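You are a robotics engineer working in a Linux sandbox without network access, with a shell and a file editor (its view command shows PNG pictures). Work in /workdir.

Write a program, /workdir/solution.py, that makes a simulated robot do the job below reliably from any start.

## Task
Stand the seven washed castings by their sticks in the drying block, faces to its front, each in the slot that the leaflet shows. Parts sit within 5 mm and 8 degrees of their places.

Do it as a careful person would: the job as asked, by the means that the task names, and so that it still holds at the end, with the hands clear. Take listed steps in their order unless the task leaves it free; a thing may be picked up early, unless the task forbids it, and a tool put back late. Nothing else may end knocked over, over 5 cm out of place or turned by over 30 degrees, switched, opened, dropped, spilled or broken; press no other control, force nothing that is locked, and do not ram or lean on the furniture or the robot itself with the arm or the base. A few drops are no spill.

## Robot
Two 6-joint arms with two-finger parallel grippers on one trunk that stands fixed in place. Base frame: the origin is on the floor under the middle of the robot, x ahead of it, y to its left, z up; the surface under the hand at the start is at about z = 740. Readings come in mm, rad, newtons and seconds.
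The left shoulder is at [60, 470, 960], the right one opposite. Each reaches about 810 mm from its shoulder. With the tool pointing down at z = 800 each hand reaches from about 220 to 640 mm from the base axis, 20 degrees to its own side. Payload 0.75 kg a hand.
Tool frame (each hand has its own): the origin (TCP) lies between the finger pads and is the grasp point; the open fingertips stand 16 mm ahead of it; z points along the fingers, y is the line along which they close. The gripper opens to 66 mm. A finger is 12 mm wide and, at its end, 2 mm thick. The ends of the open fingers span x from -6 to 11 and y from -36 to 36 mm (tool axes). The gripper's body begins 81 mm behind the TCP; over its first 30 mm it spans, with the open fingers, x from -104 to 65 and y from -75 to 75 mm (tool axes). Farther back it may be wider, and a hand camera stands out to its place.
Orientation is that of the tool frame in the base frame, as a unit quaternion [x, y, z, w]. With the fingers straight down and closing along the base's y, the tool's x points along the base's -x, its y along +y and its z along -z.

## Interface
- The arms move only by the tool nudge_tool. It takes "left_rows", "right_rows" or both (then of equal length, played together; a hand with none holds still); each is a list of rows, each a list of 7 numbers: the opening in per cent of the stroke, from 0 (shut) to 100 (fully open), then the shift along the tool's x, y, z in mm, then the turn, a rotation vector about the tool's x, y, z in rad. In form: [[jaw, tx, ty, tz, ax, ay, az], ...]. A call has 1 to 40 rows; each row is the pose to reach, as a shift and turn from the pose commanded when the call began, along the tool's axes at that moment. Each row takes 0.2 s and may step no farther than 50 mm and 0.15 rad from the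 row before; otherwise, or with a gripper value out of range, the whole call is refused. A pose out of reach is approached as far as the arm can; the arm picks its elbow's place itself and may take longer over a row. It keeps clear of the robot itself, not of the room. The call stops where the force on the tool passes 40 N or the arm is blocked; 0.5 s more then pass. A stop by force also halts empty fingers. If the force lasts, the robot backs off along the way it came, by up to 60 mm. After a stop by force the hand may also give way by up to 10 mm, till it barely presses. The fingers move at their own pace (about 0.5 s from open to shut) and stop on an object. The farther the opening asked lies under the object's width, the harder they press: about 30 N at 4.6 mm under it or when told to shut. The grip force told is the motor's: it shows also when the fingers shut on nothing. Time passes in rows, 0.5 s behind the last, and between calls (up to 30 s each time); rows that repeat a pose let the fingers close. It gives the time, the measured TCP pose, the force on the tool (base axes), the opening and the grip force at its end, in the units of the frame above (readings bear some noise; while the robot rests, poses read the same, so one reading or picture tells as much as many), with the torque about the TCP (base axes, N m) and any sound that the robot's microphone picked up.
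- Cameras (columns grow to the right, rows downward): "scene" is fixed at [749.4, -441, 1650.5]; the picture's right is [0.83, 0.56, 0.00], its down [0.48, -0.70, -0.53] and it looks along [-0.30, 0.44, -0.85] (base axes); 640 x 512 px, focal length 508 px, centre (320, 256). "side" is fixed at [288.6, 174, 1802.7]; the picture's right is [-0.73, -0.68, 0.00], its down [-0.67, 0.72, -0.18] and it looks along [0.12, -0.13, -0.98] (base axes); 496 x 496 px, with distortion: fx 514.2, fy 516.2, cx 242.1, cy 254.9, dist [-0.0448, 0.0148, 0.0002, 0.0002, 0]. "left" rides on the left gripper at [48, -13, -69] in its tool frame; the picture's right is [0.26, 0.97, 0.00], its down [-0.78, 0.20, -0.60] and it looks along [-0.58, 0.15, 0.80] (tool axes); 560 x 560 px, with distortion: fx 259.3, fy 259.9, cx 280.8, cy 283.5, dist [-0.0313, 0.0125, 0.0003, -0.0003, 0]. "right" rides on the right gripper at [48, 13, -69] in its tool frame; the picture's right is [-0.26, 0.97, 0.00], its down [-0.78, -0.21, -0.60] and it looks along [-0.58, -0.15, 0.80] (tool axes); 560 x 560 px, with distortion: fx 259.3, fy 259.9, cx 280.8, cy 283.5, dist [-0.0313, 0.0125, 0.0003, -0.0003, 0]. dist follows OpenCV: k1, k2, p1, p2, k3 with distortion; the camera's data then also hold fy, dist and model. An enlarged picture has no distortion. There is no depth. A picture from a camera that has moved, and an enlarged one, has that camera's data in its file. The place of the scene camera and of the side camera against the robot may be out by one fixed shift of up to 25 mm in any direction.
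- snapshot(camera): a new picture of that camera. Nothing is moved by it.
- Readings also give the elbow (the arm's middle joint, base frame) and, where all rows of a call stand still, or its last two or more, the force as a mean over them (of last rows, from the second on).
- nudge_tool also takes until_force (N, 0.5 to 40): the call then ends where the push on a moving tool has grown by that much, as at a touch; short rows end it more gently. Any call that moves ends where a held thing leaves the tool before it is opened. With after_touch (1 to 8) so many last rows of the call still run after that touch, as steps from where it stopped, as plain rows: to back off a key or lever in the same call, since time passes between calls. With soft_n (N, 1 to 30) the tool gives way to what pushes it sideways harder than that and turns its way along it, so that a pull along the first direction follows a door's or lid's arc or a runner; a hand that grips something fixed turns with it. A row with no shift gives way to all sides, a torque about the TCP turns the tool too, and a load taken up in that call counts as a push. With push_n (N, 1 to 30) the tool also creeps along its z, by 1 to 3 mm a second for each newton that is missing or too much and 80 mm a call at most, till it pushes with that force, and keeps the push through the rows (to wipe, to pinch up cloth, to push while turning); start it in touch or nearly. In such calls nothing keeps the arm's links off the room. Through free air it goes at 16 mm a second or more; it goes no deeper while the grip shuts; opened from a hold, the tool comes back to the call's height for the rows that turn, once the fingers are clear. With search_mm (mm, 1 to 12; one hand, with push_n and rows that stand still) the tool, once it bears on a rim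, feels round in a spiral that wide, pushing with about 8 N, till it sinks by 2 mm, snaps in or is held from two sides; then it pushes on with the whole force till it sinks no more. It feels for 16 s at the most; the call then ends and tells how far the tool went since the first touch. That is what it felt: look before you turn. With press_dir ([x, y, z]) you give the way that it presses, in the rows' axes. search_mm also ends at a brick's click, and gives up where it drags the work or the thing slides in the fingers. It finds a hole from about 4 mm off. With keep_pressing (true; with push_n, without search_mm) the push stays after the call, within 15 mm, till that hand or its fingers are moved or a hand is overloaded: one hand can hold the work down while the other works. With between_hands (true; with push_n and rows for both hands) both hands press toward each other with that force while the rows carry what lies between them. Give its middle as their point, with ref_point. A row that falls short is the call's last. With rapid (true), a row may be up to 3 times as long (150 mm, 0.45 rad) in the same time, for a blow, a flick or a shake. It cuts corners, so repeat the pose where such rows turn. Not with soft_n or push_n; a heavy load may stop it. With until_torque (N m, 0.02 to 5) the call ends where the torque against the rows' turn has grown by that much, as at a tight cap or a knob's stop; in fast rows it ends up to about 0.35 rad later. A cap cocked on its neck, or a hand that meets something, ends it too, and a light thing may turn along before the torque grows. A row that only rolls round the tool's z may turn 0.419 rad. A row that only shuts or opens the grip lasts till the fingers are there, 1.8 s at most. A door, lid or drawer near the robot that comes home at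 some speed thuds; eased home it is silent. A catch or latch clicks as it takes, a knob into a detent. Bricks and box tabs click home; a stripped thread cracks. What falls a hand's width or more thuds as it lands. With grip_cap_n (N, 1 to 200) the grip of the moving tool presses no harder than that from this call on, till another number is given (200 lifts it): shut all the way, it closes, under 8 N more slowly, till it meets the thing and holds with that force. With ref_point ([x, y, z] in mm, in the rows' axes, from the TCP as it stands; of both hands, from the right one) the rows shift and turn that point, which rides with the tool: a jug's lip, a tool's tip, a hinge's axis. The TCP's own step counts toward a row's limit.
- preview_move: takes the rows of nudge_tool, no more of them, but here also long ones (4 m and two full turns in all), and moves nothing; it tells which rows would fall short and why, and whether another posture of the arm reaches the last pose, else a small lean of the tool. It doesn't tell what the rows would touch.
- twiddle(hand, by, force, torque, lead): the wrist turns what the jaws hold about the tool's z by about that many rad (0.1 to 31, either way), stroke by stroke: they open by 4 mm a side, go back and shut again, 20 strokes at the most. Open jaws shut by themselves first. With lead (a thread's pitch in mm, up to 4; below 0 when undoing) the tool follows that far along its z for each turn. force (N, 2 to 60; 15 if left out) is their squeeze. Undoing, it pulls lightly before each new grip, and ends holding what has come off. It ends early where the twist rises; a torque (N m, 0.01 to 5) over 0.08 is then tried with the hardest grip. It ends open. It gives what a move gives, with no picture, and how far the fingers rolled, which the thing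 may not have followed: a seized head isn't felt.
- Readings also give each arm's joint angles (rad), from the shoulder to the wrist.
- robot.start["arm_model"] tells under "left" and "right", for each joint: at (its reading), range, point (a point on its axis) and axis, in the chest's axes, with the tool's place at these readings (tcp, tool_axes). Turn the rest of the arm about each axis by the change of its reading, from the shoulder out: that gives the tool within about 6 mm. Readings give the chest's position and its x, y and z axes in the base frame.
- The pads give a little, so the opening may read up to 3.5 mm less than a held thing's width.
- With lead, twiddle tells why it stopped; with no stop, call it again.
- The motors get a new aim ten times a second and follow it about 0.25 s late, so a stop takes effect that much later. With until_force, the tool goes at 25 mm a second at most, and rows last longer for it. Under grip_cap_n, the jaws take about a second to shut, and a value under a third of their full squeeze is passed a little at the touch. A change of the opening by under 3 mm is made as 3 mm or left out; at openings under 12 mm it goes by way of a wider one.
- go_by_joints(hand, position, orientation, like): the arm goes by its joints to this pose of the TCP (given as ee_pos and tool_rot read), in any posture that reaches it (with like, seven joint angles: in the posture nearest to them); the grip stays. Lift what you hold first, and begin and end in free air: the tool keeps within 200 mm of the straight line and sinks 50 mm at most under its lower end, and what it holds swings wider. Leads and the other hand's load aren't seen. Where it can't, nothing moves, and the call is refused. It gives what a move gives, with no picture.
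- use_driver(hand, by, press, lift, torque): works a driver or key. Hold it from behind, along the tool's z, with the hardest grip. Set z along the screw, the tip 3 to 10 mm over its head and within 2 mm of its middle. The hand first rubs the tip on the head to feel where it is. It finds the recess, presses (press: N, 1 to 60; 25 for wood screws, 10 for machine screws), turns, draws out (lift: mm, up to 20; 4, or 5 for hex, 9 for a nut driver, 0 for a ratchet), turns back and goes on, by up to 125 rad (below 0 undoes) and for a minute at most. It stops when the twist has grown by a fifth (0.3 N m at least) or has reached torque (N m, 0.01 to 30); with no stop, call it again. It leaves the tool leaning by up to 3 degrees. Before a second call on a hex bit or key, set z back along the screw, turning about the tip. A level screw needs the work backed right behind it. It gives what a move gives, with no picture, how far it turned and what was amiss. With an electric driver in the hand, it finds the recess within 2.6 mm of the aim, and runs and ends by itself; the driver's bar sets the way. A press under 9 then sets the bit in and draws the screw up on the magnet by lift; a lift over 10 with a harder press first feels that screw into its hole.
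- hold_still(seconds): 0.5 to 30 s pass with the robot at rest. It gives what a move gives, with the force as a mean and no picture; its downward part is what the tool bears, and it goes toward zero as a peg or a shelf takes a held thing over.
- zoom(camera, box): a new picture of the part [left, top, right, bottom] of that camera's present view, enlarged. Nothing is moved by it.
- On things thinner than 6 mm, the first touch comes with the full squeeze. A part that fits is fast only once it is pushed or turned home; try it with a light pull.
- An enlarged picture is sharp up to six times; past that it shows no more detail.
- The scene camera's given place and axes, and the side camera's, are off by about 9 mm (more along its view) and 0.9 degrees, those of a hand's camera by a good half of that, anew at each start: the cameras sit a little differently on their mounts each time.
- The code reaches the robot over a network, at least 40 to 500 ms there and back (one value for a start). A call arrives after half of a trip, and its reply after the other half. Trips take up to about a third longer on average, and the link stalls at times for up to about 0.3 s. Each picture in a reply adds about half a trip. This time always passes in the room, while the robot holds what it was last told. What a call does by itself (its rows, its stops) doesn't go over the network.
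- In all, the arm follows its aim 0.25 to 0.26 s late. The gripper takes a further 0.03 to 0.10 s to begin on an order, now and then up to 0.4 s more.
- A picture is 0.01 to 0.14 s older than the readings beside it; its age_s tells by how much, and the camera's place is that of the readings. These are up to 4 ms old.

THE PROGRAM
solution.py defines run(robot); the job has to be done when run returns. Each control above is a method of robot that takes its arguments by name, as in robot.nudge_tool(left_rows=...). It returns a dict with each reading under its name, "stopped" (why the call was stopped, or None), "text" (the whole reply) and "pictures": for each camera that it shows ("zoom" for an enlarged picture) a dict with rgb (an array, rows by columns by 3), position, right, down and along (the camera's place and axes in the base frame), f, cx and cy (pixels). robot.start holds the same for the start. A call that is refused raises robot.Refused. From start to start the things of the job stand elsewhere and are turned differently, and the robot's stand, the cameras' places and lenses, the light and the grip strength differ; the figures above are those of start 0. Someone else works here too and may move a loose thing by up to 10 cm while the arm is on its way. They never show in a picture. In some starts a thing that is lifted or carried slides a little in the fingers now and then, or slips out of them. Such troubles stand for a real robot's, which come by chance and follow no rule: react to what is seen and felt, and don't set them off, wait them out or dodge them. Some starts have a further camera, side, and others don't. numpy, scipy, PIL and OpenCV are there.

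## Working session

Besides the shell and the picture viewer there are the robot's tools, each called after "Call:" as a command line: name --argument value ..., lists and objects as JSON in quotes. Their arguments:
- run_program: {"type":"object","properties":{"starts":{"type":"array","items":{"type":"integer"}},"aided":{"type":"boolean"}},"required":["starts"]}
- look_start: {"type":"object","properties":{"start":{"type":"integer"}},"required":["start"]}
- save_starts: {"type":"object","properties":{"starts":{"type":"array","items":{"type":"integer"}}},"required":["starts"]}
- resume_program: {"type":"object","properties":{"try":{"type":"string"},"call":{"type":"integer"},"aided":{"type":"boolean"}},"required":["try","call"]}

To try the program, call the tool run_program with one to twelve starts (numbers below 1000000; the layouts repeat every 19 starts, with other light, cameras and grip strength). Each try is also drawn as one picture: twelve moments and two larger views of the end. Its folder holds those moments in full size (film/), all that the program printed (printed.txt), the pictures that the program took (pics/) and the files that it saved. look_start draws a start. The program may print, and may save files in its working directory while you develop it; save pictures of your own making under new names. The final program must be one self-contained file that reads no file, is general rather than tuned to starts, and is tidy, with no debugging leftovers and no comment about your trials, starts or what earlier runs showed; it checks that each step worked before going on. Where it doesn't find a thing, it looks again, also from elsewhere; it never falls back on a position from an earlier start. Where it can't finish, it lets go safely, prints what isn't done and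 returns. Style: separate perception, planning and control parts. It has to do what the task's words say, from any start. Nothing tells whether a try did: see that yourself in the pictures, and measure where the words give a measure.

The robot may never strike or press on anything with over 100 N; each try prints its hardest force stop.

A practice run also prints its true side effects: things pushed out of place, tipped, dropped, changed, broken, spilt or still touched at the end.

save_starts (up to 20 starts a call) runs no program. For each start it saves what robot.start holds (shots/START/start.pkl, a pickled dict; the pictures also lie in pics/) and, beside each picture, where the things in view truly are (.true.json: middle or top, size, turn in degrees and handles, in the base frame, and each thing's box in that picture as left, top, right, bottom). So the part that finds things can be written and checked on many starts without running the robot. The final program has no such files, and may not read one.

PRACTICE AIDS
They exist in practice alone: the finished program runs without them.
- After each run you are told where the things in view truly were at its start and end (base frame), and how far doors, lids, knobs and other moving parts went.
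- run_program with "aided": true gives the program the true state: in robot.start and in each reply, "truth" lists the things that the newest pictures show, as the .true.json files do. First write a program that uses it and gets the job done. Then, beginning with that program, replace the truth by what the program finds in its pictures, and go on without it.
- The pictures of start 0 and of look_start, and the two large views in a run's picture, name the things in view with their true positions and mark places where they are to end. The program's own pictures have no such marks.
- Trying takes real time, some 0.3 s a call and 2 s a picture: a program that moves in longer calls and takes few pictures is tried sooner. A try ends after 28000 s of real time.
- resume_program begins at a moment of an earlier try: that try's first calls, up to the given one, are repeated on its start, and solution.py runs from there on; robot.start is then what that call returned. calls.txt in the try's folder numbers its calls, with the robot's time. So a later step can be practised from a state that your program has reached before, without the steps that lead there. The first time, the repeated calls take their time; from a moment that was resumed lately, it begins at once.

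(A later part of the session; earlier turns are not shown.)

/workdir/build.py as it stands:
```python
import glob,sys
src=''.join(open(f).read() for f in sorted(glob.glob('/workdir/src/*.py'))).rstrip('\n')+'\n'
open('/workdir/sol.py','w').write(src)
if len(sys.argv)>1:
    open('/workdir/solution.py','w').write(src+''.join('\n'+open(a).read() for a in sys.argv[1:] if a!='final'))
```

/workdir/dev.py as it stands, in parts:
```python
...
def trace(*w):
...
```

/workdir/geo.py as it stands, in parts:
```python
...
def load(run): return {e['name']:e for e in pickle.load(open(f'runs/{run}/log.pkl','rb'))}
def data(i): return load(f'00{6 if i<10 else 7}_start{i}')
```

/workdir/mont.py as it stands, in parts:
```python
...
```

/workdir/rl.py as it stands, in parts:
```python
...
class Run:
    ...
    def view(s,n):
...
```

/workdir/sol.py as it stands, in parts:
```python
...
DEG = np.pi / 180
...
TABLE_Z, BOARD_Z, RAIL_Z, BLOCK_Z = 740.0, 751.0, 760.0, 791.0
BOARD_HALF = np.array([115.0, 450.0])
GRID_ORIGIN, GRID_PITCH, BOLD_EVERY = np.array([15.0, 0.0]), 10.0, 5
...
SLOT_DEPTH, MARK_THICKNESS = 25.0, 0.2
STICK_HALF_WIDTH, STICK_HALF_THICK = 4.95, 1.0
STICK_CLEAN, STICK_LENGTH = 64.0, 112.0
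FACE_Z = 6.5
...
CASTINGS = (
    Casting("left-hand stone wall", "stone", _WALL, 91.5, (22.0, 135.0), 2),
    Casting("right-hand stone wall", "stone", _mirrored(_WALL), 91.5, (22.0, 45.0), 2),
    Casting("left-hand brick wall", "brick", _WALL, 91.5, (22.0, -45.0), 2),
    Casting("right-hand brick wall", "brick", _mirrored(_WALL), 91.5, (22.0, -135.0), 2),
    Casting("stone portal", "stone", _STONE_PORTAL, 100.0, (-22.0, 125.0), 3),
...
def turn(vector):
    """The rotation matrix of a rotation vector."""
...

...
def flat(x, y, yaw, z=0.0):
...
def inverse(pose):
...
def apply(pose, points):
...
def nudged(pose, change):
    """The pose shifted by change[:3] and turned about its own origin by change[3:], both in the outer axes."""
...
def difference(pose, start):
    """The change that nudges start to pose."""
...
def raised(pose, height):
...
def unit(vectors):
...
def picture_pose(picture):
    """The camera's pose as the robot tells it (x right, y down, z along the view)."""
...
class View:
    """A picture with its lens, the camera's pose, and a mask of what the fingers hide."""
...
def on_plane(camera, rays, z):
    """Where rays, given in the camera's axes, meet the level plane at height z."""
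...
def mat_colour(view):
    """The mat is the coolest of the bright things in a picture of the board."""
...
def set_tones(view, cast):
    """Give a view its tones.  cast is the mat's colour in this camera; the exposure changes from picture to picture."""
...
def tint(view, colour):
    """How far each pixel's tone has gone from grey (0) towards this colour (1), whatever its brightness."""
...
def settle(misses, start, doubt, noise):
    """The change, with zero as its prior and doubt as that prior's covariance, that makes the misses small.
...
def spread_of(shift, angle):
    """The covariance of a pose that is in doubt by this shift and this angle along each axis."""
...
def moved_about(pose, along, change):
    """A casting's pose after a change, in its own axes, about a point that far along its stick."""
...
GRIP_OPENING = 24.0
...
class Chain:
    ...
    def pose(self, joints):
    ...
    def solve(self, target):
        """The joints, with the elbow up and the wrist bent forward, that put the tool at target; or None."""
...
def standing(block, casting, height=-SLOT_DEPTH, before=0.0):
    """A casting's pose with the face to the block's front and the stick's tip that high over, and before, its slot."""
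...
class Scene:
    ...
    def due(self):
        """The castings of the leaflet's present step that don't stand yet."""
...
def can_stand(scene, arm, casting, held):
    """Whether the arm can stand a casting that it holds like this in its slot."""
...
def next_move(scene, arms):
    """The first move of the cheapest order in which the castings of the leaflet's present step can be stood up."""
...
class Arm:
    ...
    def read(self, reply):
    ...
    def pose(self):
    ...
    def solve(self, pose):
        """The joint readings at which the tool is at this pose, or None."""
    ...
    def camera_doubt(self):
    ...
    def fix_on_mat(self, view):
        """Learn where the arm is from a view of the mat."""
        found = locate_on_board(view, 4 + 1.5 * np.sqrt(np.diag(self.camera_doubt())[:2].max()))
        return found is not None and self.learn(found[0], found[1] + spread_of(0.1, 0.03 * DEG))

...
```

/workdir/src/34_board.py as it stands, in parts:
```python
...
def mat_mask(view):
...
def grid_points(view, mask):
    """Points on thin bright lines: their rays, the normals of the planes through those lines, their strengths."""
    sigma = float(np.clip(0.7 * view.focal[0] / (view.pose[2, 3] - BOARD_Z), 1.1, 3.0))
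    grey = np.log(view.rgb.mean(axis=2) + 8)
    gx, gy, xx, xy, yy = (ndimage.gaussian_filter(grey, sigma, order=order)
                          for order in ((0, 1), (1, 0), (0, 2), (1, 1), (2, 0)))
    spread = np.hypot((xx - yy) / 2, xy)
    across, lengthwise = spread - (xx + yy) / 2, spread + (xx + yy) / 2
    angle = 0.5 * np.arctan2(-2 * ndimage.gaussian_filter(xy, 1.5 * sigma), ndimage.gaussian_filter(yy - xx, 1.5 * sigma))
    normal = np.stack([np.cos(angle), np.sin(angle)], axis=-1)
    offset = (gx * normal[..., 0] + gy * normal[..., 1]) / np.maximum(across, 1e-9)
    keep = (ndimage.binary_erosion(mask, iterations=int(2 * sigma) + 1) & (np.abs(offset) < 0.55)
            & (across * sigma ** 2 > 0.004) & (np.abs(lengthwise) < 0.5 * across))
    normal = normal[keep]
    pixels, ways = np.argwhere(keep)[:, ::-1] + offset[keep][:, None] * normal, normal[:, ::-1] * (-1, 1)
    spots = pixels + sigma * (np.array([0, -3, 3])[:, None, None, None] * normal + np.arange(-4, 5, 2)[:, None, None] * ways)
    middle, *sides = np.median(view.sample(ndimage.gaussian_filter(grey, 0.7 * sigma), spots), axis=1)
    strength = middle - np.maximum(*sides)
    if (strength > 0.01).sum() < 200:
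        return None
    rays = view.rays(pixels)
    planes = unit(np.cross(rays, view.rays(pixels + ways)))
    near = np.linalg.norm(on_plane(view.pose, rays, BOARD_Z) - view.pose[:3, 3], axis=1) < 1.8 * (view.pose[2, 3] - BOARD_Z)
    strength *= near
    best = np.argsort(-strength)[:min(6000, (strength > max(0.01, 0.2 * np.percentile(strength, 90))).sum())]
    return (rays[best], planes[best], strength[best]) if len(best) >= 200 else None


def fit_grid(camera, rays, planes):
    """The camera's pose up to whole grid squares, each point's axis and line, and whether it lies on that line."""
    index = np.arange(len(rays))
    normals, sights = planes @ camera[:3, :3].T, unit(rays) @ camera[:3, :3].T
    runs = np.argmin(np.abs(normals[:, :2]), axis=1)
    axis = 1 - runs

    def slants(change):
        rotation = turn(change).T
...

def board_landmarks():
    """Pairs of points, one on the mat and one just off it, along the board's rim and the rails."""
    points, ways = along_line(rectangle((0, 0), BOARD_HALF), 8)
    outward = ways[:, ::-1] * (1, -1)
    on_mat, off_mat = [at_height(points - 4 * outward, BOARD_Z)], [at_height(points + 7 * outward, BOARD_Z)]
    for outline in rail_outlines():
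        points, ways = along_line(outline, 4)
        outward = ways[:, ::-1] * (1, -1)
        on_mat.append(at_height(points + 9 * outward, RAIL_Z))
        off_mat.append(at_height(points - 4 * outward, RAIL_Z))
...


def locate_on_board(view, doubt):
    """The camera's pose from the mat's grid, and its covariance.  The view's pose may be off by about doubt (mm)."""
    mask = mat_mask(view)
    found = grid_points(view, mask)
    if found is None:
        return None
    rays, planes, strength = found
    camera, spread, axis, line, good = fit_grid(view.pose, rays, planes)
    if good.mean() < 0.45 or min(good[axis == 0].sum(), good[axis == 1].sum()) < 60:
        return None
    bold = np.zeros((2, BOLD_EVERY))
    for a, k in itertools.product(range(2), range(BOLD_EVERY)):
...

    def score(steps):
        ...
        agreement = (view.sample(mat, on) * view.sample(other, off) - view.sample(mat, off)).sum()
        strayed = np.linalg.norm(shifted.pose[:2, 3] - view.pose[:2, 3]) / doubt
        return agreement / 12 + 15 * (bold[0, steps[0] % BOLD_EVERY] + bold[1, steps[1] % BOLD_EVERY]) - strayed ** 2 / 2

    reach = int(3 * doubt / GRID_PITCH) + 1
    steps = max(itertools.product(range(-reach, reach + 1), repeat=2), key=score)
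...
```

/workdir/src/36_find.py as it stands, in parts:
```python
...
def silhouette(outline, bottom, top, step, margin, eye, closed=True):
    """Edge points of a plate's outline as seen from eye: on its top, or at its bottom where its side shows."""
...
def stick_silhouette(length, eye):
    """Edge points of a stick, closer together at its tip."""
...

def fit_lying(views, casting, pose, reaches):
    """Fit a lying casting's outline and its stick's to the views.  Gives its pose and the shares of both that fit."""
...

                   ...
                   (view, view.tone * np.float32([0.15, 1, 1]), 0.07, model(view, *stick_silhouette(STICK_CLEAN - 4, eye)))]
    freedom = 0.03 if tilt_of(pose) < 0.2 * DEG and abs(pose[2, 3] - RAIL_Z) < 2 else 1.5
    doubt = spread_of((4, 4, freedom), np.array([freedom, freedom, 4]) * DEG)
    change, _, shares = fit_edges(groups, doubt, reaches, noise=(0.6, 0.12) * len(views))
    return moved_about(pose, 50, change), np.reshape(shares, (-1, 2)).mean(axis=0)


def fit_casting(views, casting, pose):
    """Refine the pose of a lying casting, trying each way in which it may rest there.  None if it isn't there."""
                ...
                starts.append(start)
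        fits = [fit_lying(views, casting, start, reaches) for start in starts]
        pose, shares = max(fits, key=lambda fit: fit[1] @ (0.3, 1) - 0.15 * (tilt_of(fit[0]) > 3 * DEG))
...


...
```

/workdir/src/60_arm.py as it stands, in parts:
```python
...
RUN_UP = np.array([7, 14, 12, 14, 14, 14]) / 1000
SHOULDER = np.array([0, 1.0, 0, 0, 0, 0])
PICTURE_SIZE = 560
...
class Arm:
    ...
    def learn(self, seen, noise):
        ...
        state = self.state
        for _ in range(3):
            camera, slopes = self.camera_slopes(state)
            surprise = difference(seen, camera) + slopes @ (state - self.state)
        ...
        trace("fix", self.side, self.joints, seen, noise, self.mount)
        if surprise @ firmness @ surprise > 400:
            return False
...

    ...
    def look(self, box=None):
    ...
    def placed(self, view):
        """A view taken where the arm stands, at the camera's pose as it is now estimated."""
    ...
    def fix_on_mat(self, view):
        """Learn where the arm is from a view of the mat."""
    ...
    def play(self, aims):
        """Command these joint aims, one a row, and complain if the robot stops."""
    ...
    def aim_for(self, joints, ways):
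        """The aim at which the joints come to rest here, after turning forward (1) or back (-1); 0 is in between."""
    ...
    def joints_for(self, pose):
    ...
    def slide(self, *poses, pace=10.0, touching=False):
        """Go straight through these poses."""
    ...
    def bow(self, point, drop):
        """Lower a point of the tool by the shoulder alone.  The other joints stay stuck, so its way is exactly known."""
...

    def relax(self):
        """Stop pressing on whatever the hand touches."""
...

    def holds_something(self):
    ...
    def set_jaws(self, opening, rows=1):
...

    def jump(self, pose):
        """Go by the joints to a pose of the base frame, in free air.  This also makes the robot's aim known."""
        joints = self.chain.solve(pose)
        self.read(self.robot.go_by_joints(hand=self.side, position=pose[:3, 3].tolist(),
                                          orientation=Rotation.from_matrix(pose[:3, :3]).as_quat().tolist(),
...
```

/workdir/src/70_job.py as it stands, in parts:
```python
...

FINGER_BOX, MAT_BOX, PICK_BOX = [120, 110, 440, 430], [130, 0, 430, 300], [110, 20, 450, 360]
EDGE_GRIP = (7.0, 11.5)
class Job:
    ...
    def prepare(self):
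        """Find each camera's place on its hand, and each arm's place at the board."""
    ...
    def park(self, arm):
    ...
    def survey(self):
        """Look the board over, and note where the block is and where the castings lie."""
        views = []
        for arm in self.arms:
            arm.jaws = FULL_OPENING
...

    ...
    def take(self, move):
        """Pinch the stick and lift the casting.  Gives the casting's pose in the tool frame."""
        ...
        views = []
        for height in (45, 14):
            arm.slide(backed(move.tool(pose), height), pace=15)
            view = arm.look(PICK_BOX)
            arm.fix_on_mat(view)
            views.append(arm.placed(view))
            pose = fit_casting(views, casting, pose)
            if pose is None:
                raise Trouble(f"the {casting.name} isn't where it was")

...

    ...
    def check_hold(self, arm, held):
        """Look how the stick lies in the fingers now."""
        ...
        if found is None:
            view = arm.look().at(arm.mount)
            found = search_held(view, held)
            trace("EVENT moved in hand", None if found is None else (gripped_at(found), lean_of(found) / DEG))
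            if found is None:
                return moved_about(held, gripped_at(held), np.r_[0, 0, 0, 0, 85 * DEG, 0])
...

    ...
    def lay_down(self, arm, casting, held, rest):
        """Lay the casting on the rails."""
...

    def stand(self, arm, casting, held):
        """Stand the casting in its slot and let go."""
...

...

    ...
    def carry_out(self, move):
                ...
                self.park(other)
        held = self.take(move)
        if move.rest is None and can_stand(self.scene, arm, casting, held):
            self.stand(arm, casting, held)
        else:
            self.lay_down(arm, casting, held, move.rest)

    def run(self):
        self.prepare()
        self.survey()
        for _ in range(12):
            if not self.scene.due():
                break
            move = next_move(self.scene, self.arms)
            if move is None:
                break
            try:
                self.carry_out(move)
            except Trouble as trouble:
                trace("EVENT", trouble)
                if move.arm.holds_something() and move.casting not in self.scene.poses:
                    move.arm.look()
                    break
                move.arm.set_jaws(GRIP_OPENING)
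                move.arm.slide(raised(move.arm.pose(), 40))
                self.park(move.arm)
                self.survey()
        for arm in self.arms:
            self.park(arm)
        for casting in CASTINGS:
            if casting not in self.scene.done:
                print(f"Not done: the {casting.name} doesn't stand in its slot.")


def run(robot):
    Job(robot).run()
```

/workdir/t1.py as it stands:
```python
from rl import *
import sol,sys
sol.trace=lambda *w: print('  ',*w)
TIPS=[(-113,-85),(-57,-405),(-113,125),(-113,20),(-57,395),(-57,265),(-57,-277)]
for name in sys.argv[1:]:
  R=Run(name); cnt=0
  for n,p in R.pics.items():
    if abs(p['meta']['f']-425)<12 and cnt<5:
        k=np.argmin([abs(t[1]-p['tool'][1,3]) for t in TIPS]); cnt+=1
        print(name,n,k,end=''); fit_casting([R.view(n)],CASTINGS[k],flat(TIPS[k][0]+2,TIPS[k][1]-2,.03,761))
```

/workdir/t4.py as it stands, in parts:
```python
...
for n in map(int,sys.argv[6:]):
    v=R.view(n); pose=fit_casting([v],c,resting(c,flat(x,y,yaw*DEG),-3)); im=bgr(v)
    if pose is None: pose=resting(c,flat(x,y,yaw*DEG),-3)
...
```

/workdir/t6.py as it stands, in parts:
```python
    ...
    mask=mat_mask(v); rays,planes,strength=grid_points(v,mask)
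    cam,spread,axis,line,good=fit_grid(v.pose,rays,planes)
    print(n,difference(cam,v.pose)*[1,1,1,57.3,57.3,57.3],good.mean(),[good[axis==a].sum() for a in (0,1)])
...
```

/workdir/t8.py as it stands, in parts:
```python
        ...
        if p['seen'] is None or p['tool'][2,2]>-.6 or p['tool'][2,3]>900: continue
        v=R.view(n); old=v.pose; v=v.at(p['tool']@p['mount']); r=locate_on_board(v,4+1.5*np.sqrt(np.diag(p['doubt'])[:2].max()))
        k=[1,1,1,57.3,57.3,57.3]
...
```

```bash
cd /workdir && python t6.py 013_start1 89 55 && cp v/o.png v/o1.png && python t6.py 013_start1 90 39 && python mont.py v/o.png 1 1 v/o1.png v/o.png
```

```text
89 [ 2.83 -6.83  3.   -0.85  8.71  0.27] 0.8302158273381295 [np.int64(1242), np.int64(489)]
0 [(-15, 555, 0.04), (-12, 296, 0.11), (-11, 169, -0.18), (-10, 138, -0.09), (-9, 92, -0.12), (-8, 71, -0.13), (-7, 49, -1.16)]
1 [(-3, 22, 0.52), (-2, 132, -0.3), (-1, 61, -1.68), (1, 57, -0.3), (2, 51, 0.0), (4, 20, -0.12), (5, 31, 0.39), (6, 62, 0.08), (7, 86, 0.41), (8, 98, -0.02), (9, 67, 0.19)]
55 [0.2  2.56 9.11 2.39 1.4  1.11] 0.747141041931385 [np.int64(1984), np.int64(956)]
0 [(-13, 477, 0.19), (-12, 96, -1.6), (-11, 97, -0.74), (-10, 584, -0.04), (-9, 390, -0.27), (-8, 253, -0.02), (-7, 154, 0.17), (-6, 110, 0.4), (-5, 143, 0.03)]
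1 [(1, 152, -0.47), (2, 121, -0.05), (3, 125, -0.4), (4, 121, 0.24), (5, 122, -0.02), (6, 141, -0.16), (7, 95, 0.36), (8, 84, 0.34), (9, 56, 1.23), (10, 45, 1.1), (11, 85, 1.41), (12, 26, 2.28), (15, 22, 4.47), (16, 31, 4.91), (18, 29, -3.56), (19, 75, -3.08), (20, 80, -2.49), (21, 85, -0.78), (22, 73, -0.01), (23, 45, 0.86), (24, 16, 2.74)]
90 [-1.87  0.6  -6.74  0.02  4.13  0.06] 0.8354898336414048 [np.int64(1653), np.int64(1059)]
0 [(-14, 379, 0.07), (-11, 591, 0.08), (-10, 446, -0.16), (-9, 220, -0.06), (-8, 117, 0.04), (-7, 92, -0.35), (-6, 39, -1.15)]
1 [(-7, 47, 0.02), (-6, 38, -0.32), (-5, 49, 0.06), (-4, 26, -0.13), (-3, 36, -0.62), (-2, 37, 0.04), (-1, 67, 0.91), (0, 176, -0.54), (1, 31, 0.46), (2, 132, 0.1), (3, 69, 0.55), (4, 89, 0.17), (5, 151, -0.21), (6, 181, 0.19), (7, 180, -0.16), (8, 50, 1.02)]
39 [ 2.46  8.33 12.19 -0.93  4.47 -0.39] 0.6605504587155964 [np.int64(2188), np.int64(764)]
0 [(-13, 447, 0.13), (-12, 170, -0.92), (-11, 137, -0.35), (-10, 586, 0.04), (-9, 447, -0.18), (-8, 359, 0.09), (-7, 252, 0.24), (-6, 113, 0.23), (-5, 100, -0.3)]
1 [(-1, 17, -1.81), (0, 91, -1.71), (1, 61, -0.7), (2, 81, -0.97), (3, 72, 0.28), (4, 83, 0.46), (5, 99, 1.13), (6, 73, 2.04), (7, 68, 2.49), (8, 57, 3.87), (9, 54, 4.11), (10, 78, 4.54), (12, 90, -4.16), (15, 40, -1.95), (16, 66, -1.89), (17, 70, -0.77), (18, 164, -0.53), (19, 167, -0.21), (20, 189, 0.95), (21, 201, 0.72), (22, 22, -0.78)]
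```

View /workdir/v/o.png

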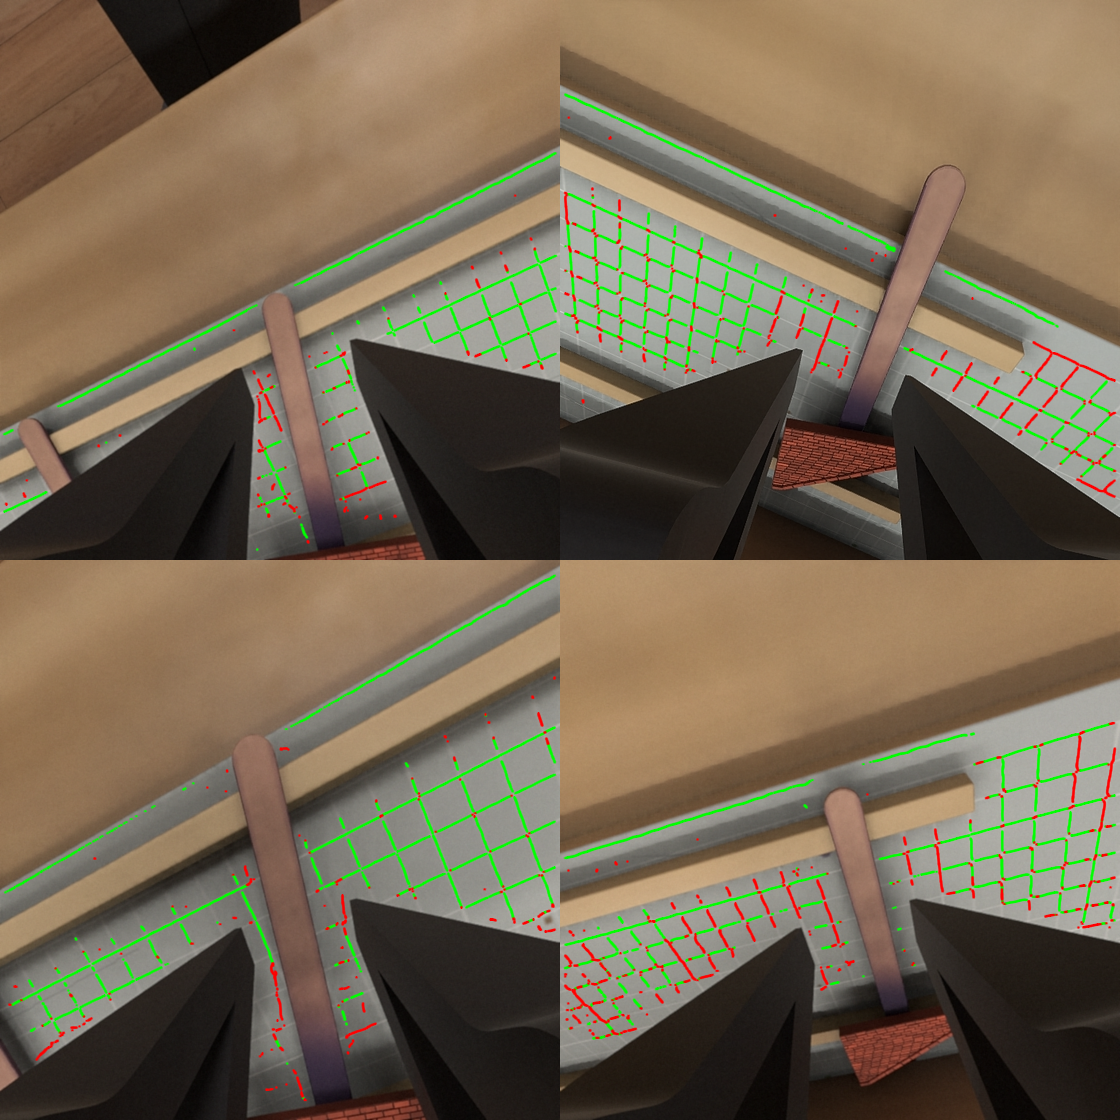

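```bash
cd /workdir && python - <<'E'
def sub(f,a,b,cnt=1):
    s=open(f).read(); assert a in s,(f,a); open(f,'w').write(s.replace(a,b,cnt))
f='src/34_board.py'
sub(f,'''    near = np.linalg.norm(on_plane(view.pose, rays, BOARD_Z) - view.pose[:3, 3], axis=1) < 1.8 * (view.pose[2, 3] - BOARD_Z)
    strength *= near
''','''    spots = on_plane(view.pose, rays, BOARD_Z)
    strength *= np.linalg.norm(spots - view.pose[:3, 3], axis=1) < 1.8 * (view.pose[2, 3] - BOARD_Z)
    strength *= np.abs(spots[:, 0]) < BOARD_HALF[0] - 14
''')
E
python build.py && python t8.py 013_start1 013_start4 012_start2 | sed 's/np.float64//g; s/array//g' | cut -c1-110
```

```text
013_start1 19 814 old [-0.4  0.8 -0.3] 0.22 new (([0.5, 0.8, 0. ]), (0.32))
013_start1 20 782 old [ 1.2 -0.6  0.5] 0.59 new (([ 1.2, -0.6,  0.5]), (0.6))
013_start1 21 769 old [2.1 0.4 1.2] 0.39 new (([1.5, 0.3, 0.8]), (0.42))
013_start1 28 813 old [-6.7 -2.1  0.7] 0.18 new (([-7.1, -2. ,  0.5]), (0.18))
013_start1 29 783 old [-1.2  0.1 -0.5] 0.37 new (([-1.2,  0.1, -0.5]), (0.37))
013_start1 30 769 old [-1.1  0.6 -0.6] 0.33 new (([-1.1,  0.6, -0.6]), (0.33))
013_start1 39 817 old [-3.6 -2.2 -0.2] 0.59 new (([-3.1, -1.9, -0. ]), (0.51))
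013_start1 40 784 old [-1.1 -1.  -0.8] 0.38 new (([-1. , -0.9, -0.7]), (0.58))
013_start1 41 769 old [-0.3 -0.3 -0.2] 0.28 new (([-1.7, -1.2, -1.1]), (0.92))
013_start1 55 817 old [-0.   8.9  1.3] 0.9 new (([ 0.1, -1.4, -0.4]), (0.57))
013_start1 56 790 old [ 1.1 -9.1 -1.4] 0.39 new (([ 0.5, -9.3, -1.7]), (0.58))
013_start1 69 818 old [-2.7  8.8  1. ] 1.04 new (([-1.6, -0.9, -0.3]), (0.6))
013_start1 70 792 old [ 1.5 -8.8 -1.3] 0.33 new (([ 0.8, -8.9, -1.6]), (0.52))
013_start1 83 818 old [-2.3 -0.9 -0.4] 0.69 new (([-1.7, -0.7, -0.2]), (0.57))
013_start1 84 785 old [0.3 0.4 0.1] 0.35 new (([-0.7,  0.2, -0.3]), (0.61))
013_start1 85 773 old [-0.1  0.  -0.1] 0.43 new (([-1. , -0.1, -0.5]), (0.69))
013_start1 88 884 old [-1.9 -1.9 -0.5] 0.72 new (([-1.4, -1.6, -0.3]), (0.66))
013_start1 89 821 old [22.9  3.   8.7] 0.53 new (([-2.6, -0.5, -0.7]), (0.17))
013_start1 90 789 old [ 7.9 -6.7  4. ] 0.22 new (([ 5.2, -3.1,  2.4]), (1.12))
013_start1 103 819 old [15.6  3.2  6.5] 0.23 new (([-1.9,  0.1, -0.1]), (0.17))
013_start1 104 789 old [ 7.  -4.9  3.6] 0.24 new (([ 6.4, -1.4,  3.1]), (1.07))
013_start1 117 820 old [19.   2.9  7.8] 0.43 new (([-3.5, -0.6, -0.6]), (0.19))
013_start1 118 789 old [ 5.9 -5.5  3.3] 0.22 new (([ 4.1, -1.9,  2.2]), (1.03))
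013_start1 131 823 old [19.6  1.9  7.9] 0.44 new (([-3. , -1.1, -0.4]), (0.21))
013_start1 132 790 old [ 6.2 -5.3  3.3] 0.25 new (([ 2.7, -1.5,  1.4]), (1.11))
013_start1 145 821 old [19.2  2.5  7.9] 0.43 new (([-4.8, -1.4, -1.1]), (0.16))
013_start1 146 791 old [ 6.2 -5.1  3.3] 0.26 new (([-5.5, -5.1, -2.4]), (0.28))
013_start1 159 823 old [19.1  1.9  7.7] 0.43 new (([-3.3, -1.2, -0.5]), (0.19))
013_start1 160 794 old [ 7.  -6.1  3.5] 0.29 new (([-4.3, -5.9, -1.9]), (0.36))
013_start4 20 783 old [ 0.8 -0.1  0.3] 0.49 new (([-0.6,  0. , -0.3]), (0.52))
013_start4 34 783 old [ 0.6 -0.1  0.3] 0.46 new (([-0.7, -0.1, -0.3]), (0.5))
013_start4 35 768 old [ 7.7 -1.1  4.4] 0.17 new (([ 1.9, -0.3,  1. ]), (0.57))
012_start2 19 813 old [-1.1 -0.  -0.3] 0.26 new (([-0.5, -0. , -0.1]), (0.29))
012_start2 33 812 old [-2.  -0.4 -0.7] 0.24 new (([-0.7, -0.2, -0.1]), (0.26))
012_start2 34 783 old [ 1.6 -0.5  0.5] 0.64 new (([11.8,  2. ,  5.6]), (0.97))
```

```bash
cd /workdir && python t6.py 012_start2 34 20; cat t_board.py | head -30
```

```text
34 [ 1.83 -0.89  2.03 -4.75  5.56  0.65] 0.7389544688026981 [np.int64(1309), np.int64(882)]
0 [(-11, 528, -0.09), (-10, 478, 0.07), (-9, 263, 0.17), (-8, 140, -0.02), (-7, 77, -0.36), (-6, 59, 1.42)]
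1 [(-8, 16, -0.31), (-7, 93, 0.77), (-6, 68, 2.18), (-5, 63, 3.03), (-4, 32, 4.74), (-3, 26, -4.59), (-2, 45, -4.17), (-1, 144, -0.42), (0, 128, -2.26), (2, 39, 0.04), (3, 69, -0.03), (4, 115, -0.11), (5, 128, 0.46), (6, 142, -0.03), (7, 165, 0.19), (8, 141, -0.5)]
20 [-1.02 -2.17  0.33 -4.06  4.26  1.2 ] 0.7873563218390804 [np.int64(1257), np.int64(935)]
0 [(-11, 567, -0.01), (-10, 431, 0.0), (-9, 239, 0.03), (-8, 117, 0.04), (-7, 22, 1.57), (-6, 57, 1.58), (-5, 48, 1.86)]
1 [(-8, 63, 0.04), (-7, 74, 1.83), (-6, 42, 3.15), (-5, 44, 3.83), (-3, 40, -4.17), (-2, 28, -3.72), (-1, 80, -1.93), (0, 186, -0.38), (2, 32, 0.03), (3, 41, -0.14), (4, 87, -0.21), (5, 101, 0.48), (6, 133, 0.06), (7, 165, 0.34), (8, 180, -0.41)]
import pickle,json,time,glob
from sol import *
from geo import data
np.set_printoptions(suppress=True,linewidth=200,precision=1)
def truth(i):
    T={}
    for f in glob.glob(f'shots/{i}/pics/*.true.json'):
        for t in json.load(open(f))['things']: T[t['name']]=t
    return T
if __name__=='__main__':
  out={}
  for i in range(19):
    L=data(i); b=truth(i)['long work board']; B=flat(*b['centre'][:2],(b['yaw']+90)*DEG); s=''; t=time.time()
    for h in ('left','right'):
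      for k in ('0','1','2','f0','f1'):
        p=L[h+k]['pic']; v=View(p,inverse(flat(420,0,0))@picture_pose(p)); w=mat_colour(v)
        r=locate_on_board(v,w,60)
        if r is None: s+=' FAIL'; continue
        d=difference(B@r[0],picture_pose(p)); out[i,h+k]=(r[0],w)
        if len(k)==1: s+=f' [{d[0]:.0f} {d[1]:.0f} {d[2]:.0f}|{np.linalg.norm(d[3:])/DEG:.1f}]'
        elif (i,h+k[1]) in out:
            d=difference(r[0],out[i,h+k[1]][0]); s+=f' ({np.linalg.norm(d[:3]):.1f} {np.linalg.norm(d[3:])/DEG:.2f})'
    print(i,s,round(time.time()-t,1))
  pickle.dump(out,open('v/cams.pkl','wb'))
```

View /workdir/v/o.png

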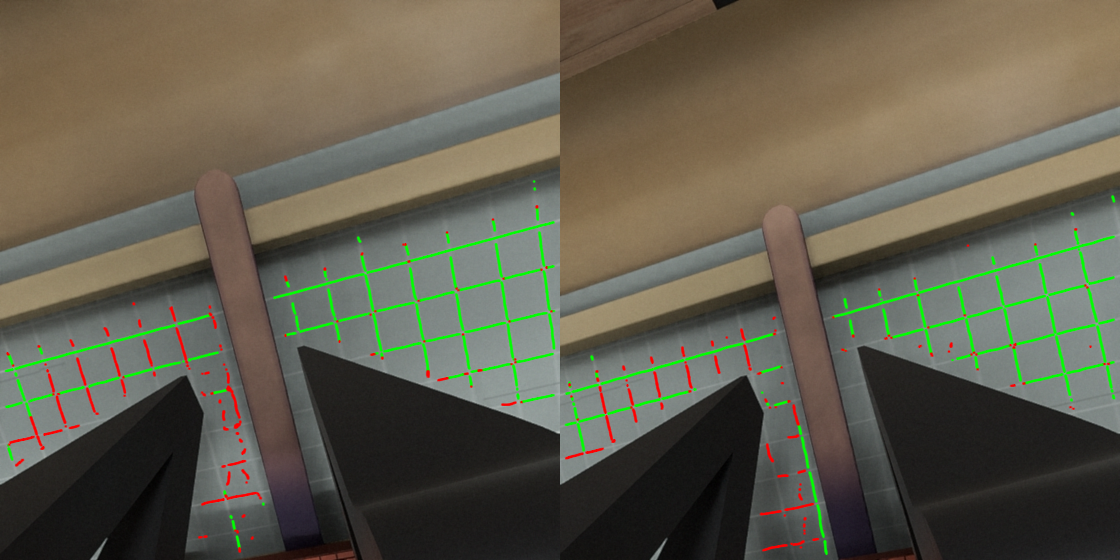

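```bash
cd /workdir && python - <<'E'
def sub(f,a,b,cnt=1):
    s=open(f).read(); assert a in s,(f,a); open(f,'w').write(s.replace(a,b,cnt))
def between(f,a,b,new):
    s=open(f).read(); i=s.index(a); j=s.index(b,i) if b else len(s); open(f,'w').write(s[:i]+new+s[j:])
f='src/34_board.py'
between(f,'def fit_grid(','\n\n\ndef board_landmarks','''def fit_grid(camera, doubt, rays, planes):
    """The camera's pose up to whole grid squares and its covariance; each point's axis, its line, and whether it is on it."""
    index = np.arange(len(rays))
    normals, sights = planes @ camera[:3, :3].T, unit(rays) @ camera[:3, :3].T
    runs = np.argmin(np.abs(normals[:, :2]), axis=1)
    axis = 1 - runs

    def slants(angles):
        rotation = turn(angles).T
        return (normals @ rotation)[index, runs] / np.sqrt(1 - (sights @ rotation)[index, runs] ** 2)

    def squares(change):
        spots = on_plane(nudged(camera, change), rays, BOARD_Z)[index, axis]
        return (spots - GRID_ORIGIN[axis]) / GRID_PITCH

    def phases(free, chosen):
        waves = chosen * np.exp(2j * np.pi * squares(np.r_[0, 0, free]))
        return np.array([waves[axis == 0].sum(), waves[axis == 1].sum()]) / chosen.sum()

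    def discord(free, chosen):
        return free @ np.linalg.solve(doubt[2:, 2:], free) / 2 - 40 * np.abs(phases(free, chosen)).sum()

    def misses(change):
        return ((squares(change) + 0.5) % 1 - 0.5) * GRID_PITCH

    angles = settle(slants, np.zeros(3), doubt[3:, 3:] / 15, 0.03)[0]
    straight = np.abs(slants(angles)) < 0.2
    if straight.sum() < 150:
        return None
    spots = on_plane(camera, rays, BOARD_Z)
    distance = np.linalg.norm(spots - np.median(spots[straight], axis=0), axis=1)
    inner = straight & (distance <= np.percentile(distance[straight], 40))
    heights = np.arange(-0.2, 0.2, 0.004) * (camera[2, 3] - BOARD_Z)
    free = min((np.r_[height, angles] for height in heights), key=lambda free: discord(free, inner))
    for chosen in (inner, straight):
        simplex = np.vstack([free, free + np.diag([1.5, *np.full(3, 0.4 * DEG)])])
        free = minimize(discord, free, args=(chosen,), method="Nelder-Mead", options=dict(initial_simplex=simplex, xatol=0.1, fatol=0.01)).x
    change = np.r_[-np.angle(phases(free, straight)) / (2 * np.pi) * GRID_PITCH, free]
    good = straight & (np.abs(misses(change)) < 1.2)
    if good.mean() < 0.45 or min(good[axis == 0].sum(), good[axis == 1].sum()) < 60:
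        return None
    fit = least_squares(lambda change: misses(change)[good], change, loss="cauchy", f_scale=0.5, x_scale=[1] * 3 + [0.01] * 3)
    spread = np.linalg.pinv(fit.jac.T @ fit.jac) * 0.35 ** 2 * good.sum() / 40
    return nudged(camera, fit.x), spread, axis, np.round(squares(fit.x)).astype(int), good''')
between(f,'def locate_on_board(','    bold = np.zeros','''def locate_on_board(view, doubt):
    """The camera's pose from the mat's grid, and its covariance; or None.  doubt is that of the view's own pose."""
    mask = mat_mask(view)
    lines = grid_points(view, mask)
    fit = lines and fit_grid(view.pose, doubt + spread_of(1.0, 0.3 * DEG), *lines[:2])
    if fit is None:
        return None
    strength, (camera, spread, axis, line, good) = lines[2], fit
    stray = 4 + 1.5 * np.sqrt(np.diag(doubt)[:2].max())
''')
sub(f,'view.pose[:2, 3]) / doubt','view.pose[:2, 3]) / stray')
sub(f,'int(3 * doubt / GRID_PITCH)','int(3 * stray / GRID_PITCH)')
sub('src/60_arm.py','locate_on_board(view, 4 + 1.5 * np.sqrt(np.diag(self.camera_doubt())[:2].max()))','locate_on_board(view, self.camera_doubt())')
sub('t8.py',"4+1.5*np.sqrt(np.diag(p['doubt'])[:2].max())","p['doubt']")
sub('t6.py',"fit_grid(v.pose,rays","fit_grid(v.pose,p['doubt']+spread_of(1,.3*DEG),rays")
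E
cat > t_board.py <<'E'
import pickle,json,time,glob,sys
from sol import *
from geo import data
np.set_printoptions(suppress=True,linewidth=200,precision=1)
old=pickle.load(open('v/cams.pkl','rb'))
for i in range(19):
    L=data(i); s=''; t=time.time()
    for h in ('left','right'):
      for k in ('0','1','2','f0','f1'):
        p=L[h+k]['pic']; v=View(p,inverse(flat(420,0,0))@picture_pose(p)); set_tones(v,mat_colour(v))
        r=locate_on_board(v,spread_of((60,60,18),4*DEG))
        if r is None: s+=' FAIL'; continue
        if (i,h+k) not in old: s+=' new'; continue
        d=difference(r[0],old[i,h+k][0]); s+=f' ({np.linalg.norm(d[:3]):.0f} {np.linalg.norm(d[3:])/DEG:.1f})'
    print(i,s,round(time.time()-t,1))
E
python build.py && (python t_board.py > v/tb.txt &  python t8.py 013_start1 013_start4 012_start2 | sed 's/np.float64//g; s/array//g; s/old.*new//' | cut -c1-110 | paste - - ; wait; cat v/tb.txt)
```

```text
013_start1 19 814  (([ 0.4,  0.7, -0. ]), (0.31))	013_start1 20 782  (([ 1.2, -0.6,  0.4]), (0.59))
013_start1 21 769  (([1.6, 0.3, 0.8]), (0.42))	013_start1 28 813  (([-7.1, -2. ,  0.5]), (0.19))
013_start1 29 783  (([-1.2,  0.1, -0.4]), (0.37))	013_start1 30 769  (([-1. ,  0.6, -0.6]), (0.33))
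013_start1 39 817  (([-3.2, -1.9, -0. ]), (0.52))	013_start1 40 784  (([-1. , -0.9, -0.7]), (0.57))
013_start1 41 769  (([-1.7, -1.2, -1.1]), (0.91))	013_start1 55 817  (([ 0.1, -1.4, -0.4]), (0.58))
013_start1 56 790  (([1. , 0.5, 0.8]), (0.72))	013_start1 69 818  (([-1.6, -0.9, -0.3]), (0.6))
013_start1 70 792  (([ 1.1, -8.6, -1.4]), (0.51))	013_start1 83 818  (([-1.7, -0.7, -0.2]), (0.57))
013_start1 84 785  (([-0.7,  0.2, -0.3]), (0.62))	013_start1 85 773  (([-1.1, -0.1, -0.6]), (0.69))
013_start1 88 884  (([-1.3, -1.6, -0.3]), (0.64))	013_start1 89 821  (([-2.7, -0.6, -0.7]), (0.16))
013_start1 90 789  (([-2.3, -6.3, -1.1]), (0.31))	013_start1 103 819  (([-1.9,  0.1, -0.1]), (0.17))
013_start1 104 789  (([-3.8, -4.8, -1.7]), (0.29))	013_start1 117 820  (([-3.5, -0.6, -0.6]), (0.2))
013_start1 118 789  (([-3.9, -5.3, -1.5]), (0.32))	013_start1 131 823  (([-3.1, -1.1, -0.4]), (0.21))
013_start1 132 790  (([-4.7, -5.4, -2. ]), (0.3))	013_start1 145 821  (([-4.9, -1.4, -1.1]), (0.16))
013_start1 146 791  (([-5.4, -5.1, -2.4]), (0.28))	013_start1 159 823  (([-3.2, -1.2, -0.4]), (0.19))
013_start1 160 794  (([-4. , -5.9, -1.7]), (0.35))	013_start4 20 783  (([-0.6,  0.1, -0.4]), (0.51))
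013_start4 34 783  (([-0.7, -0. , -0.4]), (0.49))	013_start4 35 768  (([ 1.9, -0.3,  1. ]), (0.57))
012_start2 19 813  (([-0.6, -0. , -0.2]), (0.29))	012_start2 33 812  (([-0.7, -0.2, -0.2]), (0.26))
012_start2 34 783  (([ 1.7, -0.4,  0.6]), (0.59))	
0  new (1 0.2) (2 0.4) (0 0.0) (0 0.0) (0 0.1) (1 0.3) (1 0.3) (0 0.1) (0 0.0) 8.1
1  (0 0.1) (0 0.1) (0 0.0) (1 0.2) (0 0.1) (0 0.0) (0 0.1) (0 0.1) (1 0.1) (0 0.1) 6.4
2  (0 0.0) (1 0.1) (1 0.1) new (0 0.0) (0 0.0) (1 0.2) (2 0.4) (0 0.1) (1 0.1) 6.5
3  (2 0.3) (0 0.1) (1 0.1) (0 0.0) (0 0.1) (1 0.2) (0 0.1) (1 0.1) (0 0.1) (1 0.1) 6.7
4  (0 0.0) (1 0.1) (0 0.0) (0 0.0) (0 0.1) (0 0.1) (1 0.1) (1 0.1) (1 0.3) (0 0.1) 6.4
5  new (0 0.0) (0 0.1) (1 0.1) (0 0.0) (1 0.2) (2 0.5) (1 0.1) (0 0.1) (0 0.1) 6.5
6  (0 0.1) (0 0.1) (1 0.2) (0 0.0) (0 0.1) (0 0.0) (0 0.0) (0 0.0) (1 0.1) (0 0.0) 6.4
7  (1 0.1) (1 0.1) (1 0.2) (0 0.1) (0 0.0) (0 0.0) (0 0.0) (0 0.1) (1 0.3) (0 0.0) 6.4
8  (1 0.2) (0 0.0) (1 0.2) (0 0.0) (0 0.1) (1 0.2) (0 0.1) (2 0.4) (1 0.1) (1 0.1) 6.0
9  (1 0.1) (1 0.1) (1 0.1) (0 0.0) (0 0.1) (1 0.1) (0 0.1) (1 0.2) (1 0.1) (0 0.1) 6.0
10  (1 0.1) (0 0.1) (0 0.1) (0 0.0) (1 0.1) (1 0.1) (0 0.1) (0 0.0) (1 0.2) (0 0.0) 6.0
11  (1 0.2) (1 0.2) (1 0.2) (0 0.0) (0 0.1) (0 0.0) (0 0.0) (1 0.2) (1 0.1) (0 0.1) 6.2
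12  (2 0.3) (1 0.2) FAIL (1 0.1) (0 0.1) (0 0.0) (0 0.1) (0 0.1) (1 0.1) (0 0.1) 5.8
13  (1 0.2) (0 0.1) (0 0.1) (1 0.2) (0 0.0) (1 0.1) (1 0.2) (1 0.2) (0 0.0) (1 0.1) 6.1
14  (0 0.1) FAIL (0 0.1) (0 0.0) (1 0.2) (1 0.3) (0 0.1) (1 0.2) (1 0.3) (0 0.0) 5.7
15  (1 0.1) (2 0.4) (0 0.1) (1 0.2) (0 0.1) (14 2.6) (5 0.9) (3 0.6) (1 0.1) (0 0.1) 6.3
16  (1 0.1) (0 0.0) (1 0.2) (0 0.1) (1 0.1) (0 0.1) (22 4.4) (19 3.6) (1 0.3) (0 0.1) 6.2
17  (0 0.1) (0 0.1) (1 0.2) (1 0.1) (0 0.1) (1 0.1) (1 0.2) (19 3.7) (0 0.0) (1 0.2) 6.1
18  FAIL (1 0.1) (0 0.0) new (0 0.0) (0 0.1) (1 0.1) (1 0.1) (0 0.0) (1 0.2) 5.6
```

```bash
cd /workdir && cat > ed.py <<'E'
def sub(f,a,b,cnt=1):
    f='/workdir/src/'+f if not f.startswith('/') else f
    s=open(f).read(); assert a in s,(f,a); open(f,'w').write(s.replace(a,b,cnt))
def between(f,a,b,new):
    f='/workdir/src/'+f if not f.startswith('/') else f
    s=open(f).read(); i=s.index(a); j=s.index(b,i) if b else len(s); open(f,'w').write(s[:i]+new+s[j:])
E
python - <<'E'
from ed import *
f='60_arm.py'
sub(f,'SHOULDER = ','SHAKE = np.array([4.5, 0, 12, 7, 9, 7]) / 1000\nSHOULDER = ')
sub(f,'    def relax(self):','''    def press(self, goal):
        """Press down towards a pose.  All joints but the shoulder shake, so that they give way to what guides the load."""
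        aim = self.aim_for(self.joints_for(goal), SHOULDER)
        self.play([aim + side * SHAKE for side in (0, 1, 1, -1, -1, 1, 1, -1, -1, 0, 0)])

    def relax(self):''')
sub(f,'surprise @ firmness @ surprise > 400','surprise @ firmness @ surprise > 30')
sub(f,'''    def jump(self, pose):''','''    def regain_aim(self):
        """After a stop the robot's aim is only roughly known; a move by the joints makes it known again."""
        self.jump(self.chain.pose(self.joints))

    def jump(self, pose):''')
sub(f,'''        """Go by the joints to a pose of the base frame, in free air.  This also makes the robot's aim known."""
        joints = self.chain.solve(pose)
''','''        """Go by the joints to a pose of the base frame, in free air."""
        joints = self.chain.solve(pose)
''')
f='36_find.py'
between(f,'def fit_lying(','    freedom =','''def fit_lying(view, casting, pose, reaches):
    """Fit a lying casting's outline and its stick's to a view.  Gives its pose and the shares of both that fit."""
    def model(points, ways):
        return lambda change: (apply(moved_about(pose, 50, change), points), ways @ pose[:3, :3].T, view.pose)

    eye = apply(inverse(pose), view.pose[:3, 3])
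    groups = [(view, tint(view, casting.colour), 0.3, model(*silhouette(casting.outline, STICK_HALF_THICK, FACE_Z, 3.0, 0.8, eye))),
              (view, view.tone * np.float32([0.15, 1, 1]), 0.07, model(*stick_silhouette(STICK_CLEAN - 4, eye)))]
''')
sub(f,'noise=(0.6, 0.12) * len(views))','noise=(0.6, 0.15))')
sub(f,'np.reshape(shares, (-1, 2)).mean(axis=0)','np.array(shares)')
sub(f,'def fit_casting(views,','def fit_casting(view,')
sub(f,'fit_lying(views, casting, start','fit_lying(view, casting, start')
f='70_job.py'
sub(f,'FINGER_BOX, MAT_BOX, PICK_BOX = [120, 110, 440, 430], [130, 0, 430, 300], [110, 20, 450, 360]','FINGER_BOX, MAT_BOX = [120, 110, 440, 430], [130, 0, 430, 300]')
sub(f,'''        views = []
        for height in (45, 14):''','''        for height in (45, 14):''')
sub(f,'''            view = arm.look(PICK_BOX)
            arm.fix_on_mat(view)
            views.append(arm.placed(view))
            pose = fit_casting(views, casting, pose)
''','''            view = arm.look()
            arm.fix_on_mat(view)
            pose = fit_casting(arm.placed(view), casting, pose)
''')
sub(f,'''        view = arm.look(PICK_BOX)
        arm.fix_on_mat(view)
        tool''','''        tool''')
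between(f,'        for _ in range(3):\n            arm.bow(tip','    def stand(self','''        arm.bow(tip, height() + 5)
        trace("bow", round(height(), 1))
        push = 6.0
        while height() > 1.5 - SLOT_DEPTH and push < 20:
            before = height()
            arm.press(raised(arm.pose(), -push))
            trace("sink", push, round(height(), 1), difference(standing(self.scene.block, casting), arm.pose() @ held)[:2], difference(mouth, arm.pose() @ held)[3:] / DEG)
            push = 6.0 if height() < before - 1.5 else push + 5
        arm.relax()
        return height() < -0.6 * SLOT_DEPTH

''')
between(f,'        held = self.take(move)',None,'''        held = self.take(move)
        if move.rest is None and can_stand(self.scene, arm, casting, held):
            try:
                return self.stand(arm, casting, held)
            except Trouble as trouble:
                if not arm.holds_something():
                    raise
                trace("EVENT", trouble)
                self.draw_back(arm)
                held = self.check_hold(arm, held)
        self.lay_down(arm, casting, held, move.rest)

    def draw_back(self, arm):
        """Take the hand up and away from where a step went wrong."""
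        arm.slide(raised(arm.pose(), 30), pace=8, touching=True)
        arm.slide(nudged(arm.pose(), np.r_[-30, 0, 25, 0, 0, 0]), pace=15, touching=True)
        arm.regain_aim()

    def run(self):
        self.prepare()
        self.survey()
        troubles = 0
        while self.scene.due() and troubles < 4:
            move = next_move(self.scene, self.arms)
            if move is None:
                trace("EVENT no move")
                break
            try:
                self.carry_out(move)
            except Trouble as trouble:
                trace("EVENT", trouble)
                troubles += 1
                if move.arm.holds_something() and move.casting not in self.scene.poses:
                    move.arm.look()
                    break
                move.arm.set_jaws(GRIP_OPENING)
                self.draw_back(move.arm)
                self.park(move.arm)
                self.survey()
        for arm in self.arms:
            self.park(arm)
        left = [casting.name for casting in CASTINGS if casting not in self.scene.done]
        if left:
            print(f"Not done: {len(left)} left")


def run(robot):
    Job(robot).run()
''')
E
sed -i 's/fit_casting(\[v\]/fit_casting(v/' t4.py; sed -i 's/fit_casting(\[R.view(n)\]/fit_casting(R.view(n)/' t1.py
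python build.py dev.py && python -c "import solution" && rm -f log.txt
```

```text
(no output)
```

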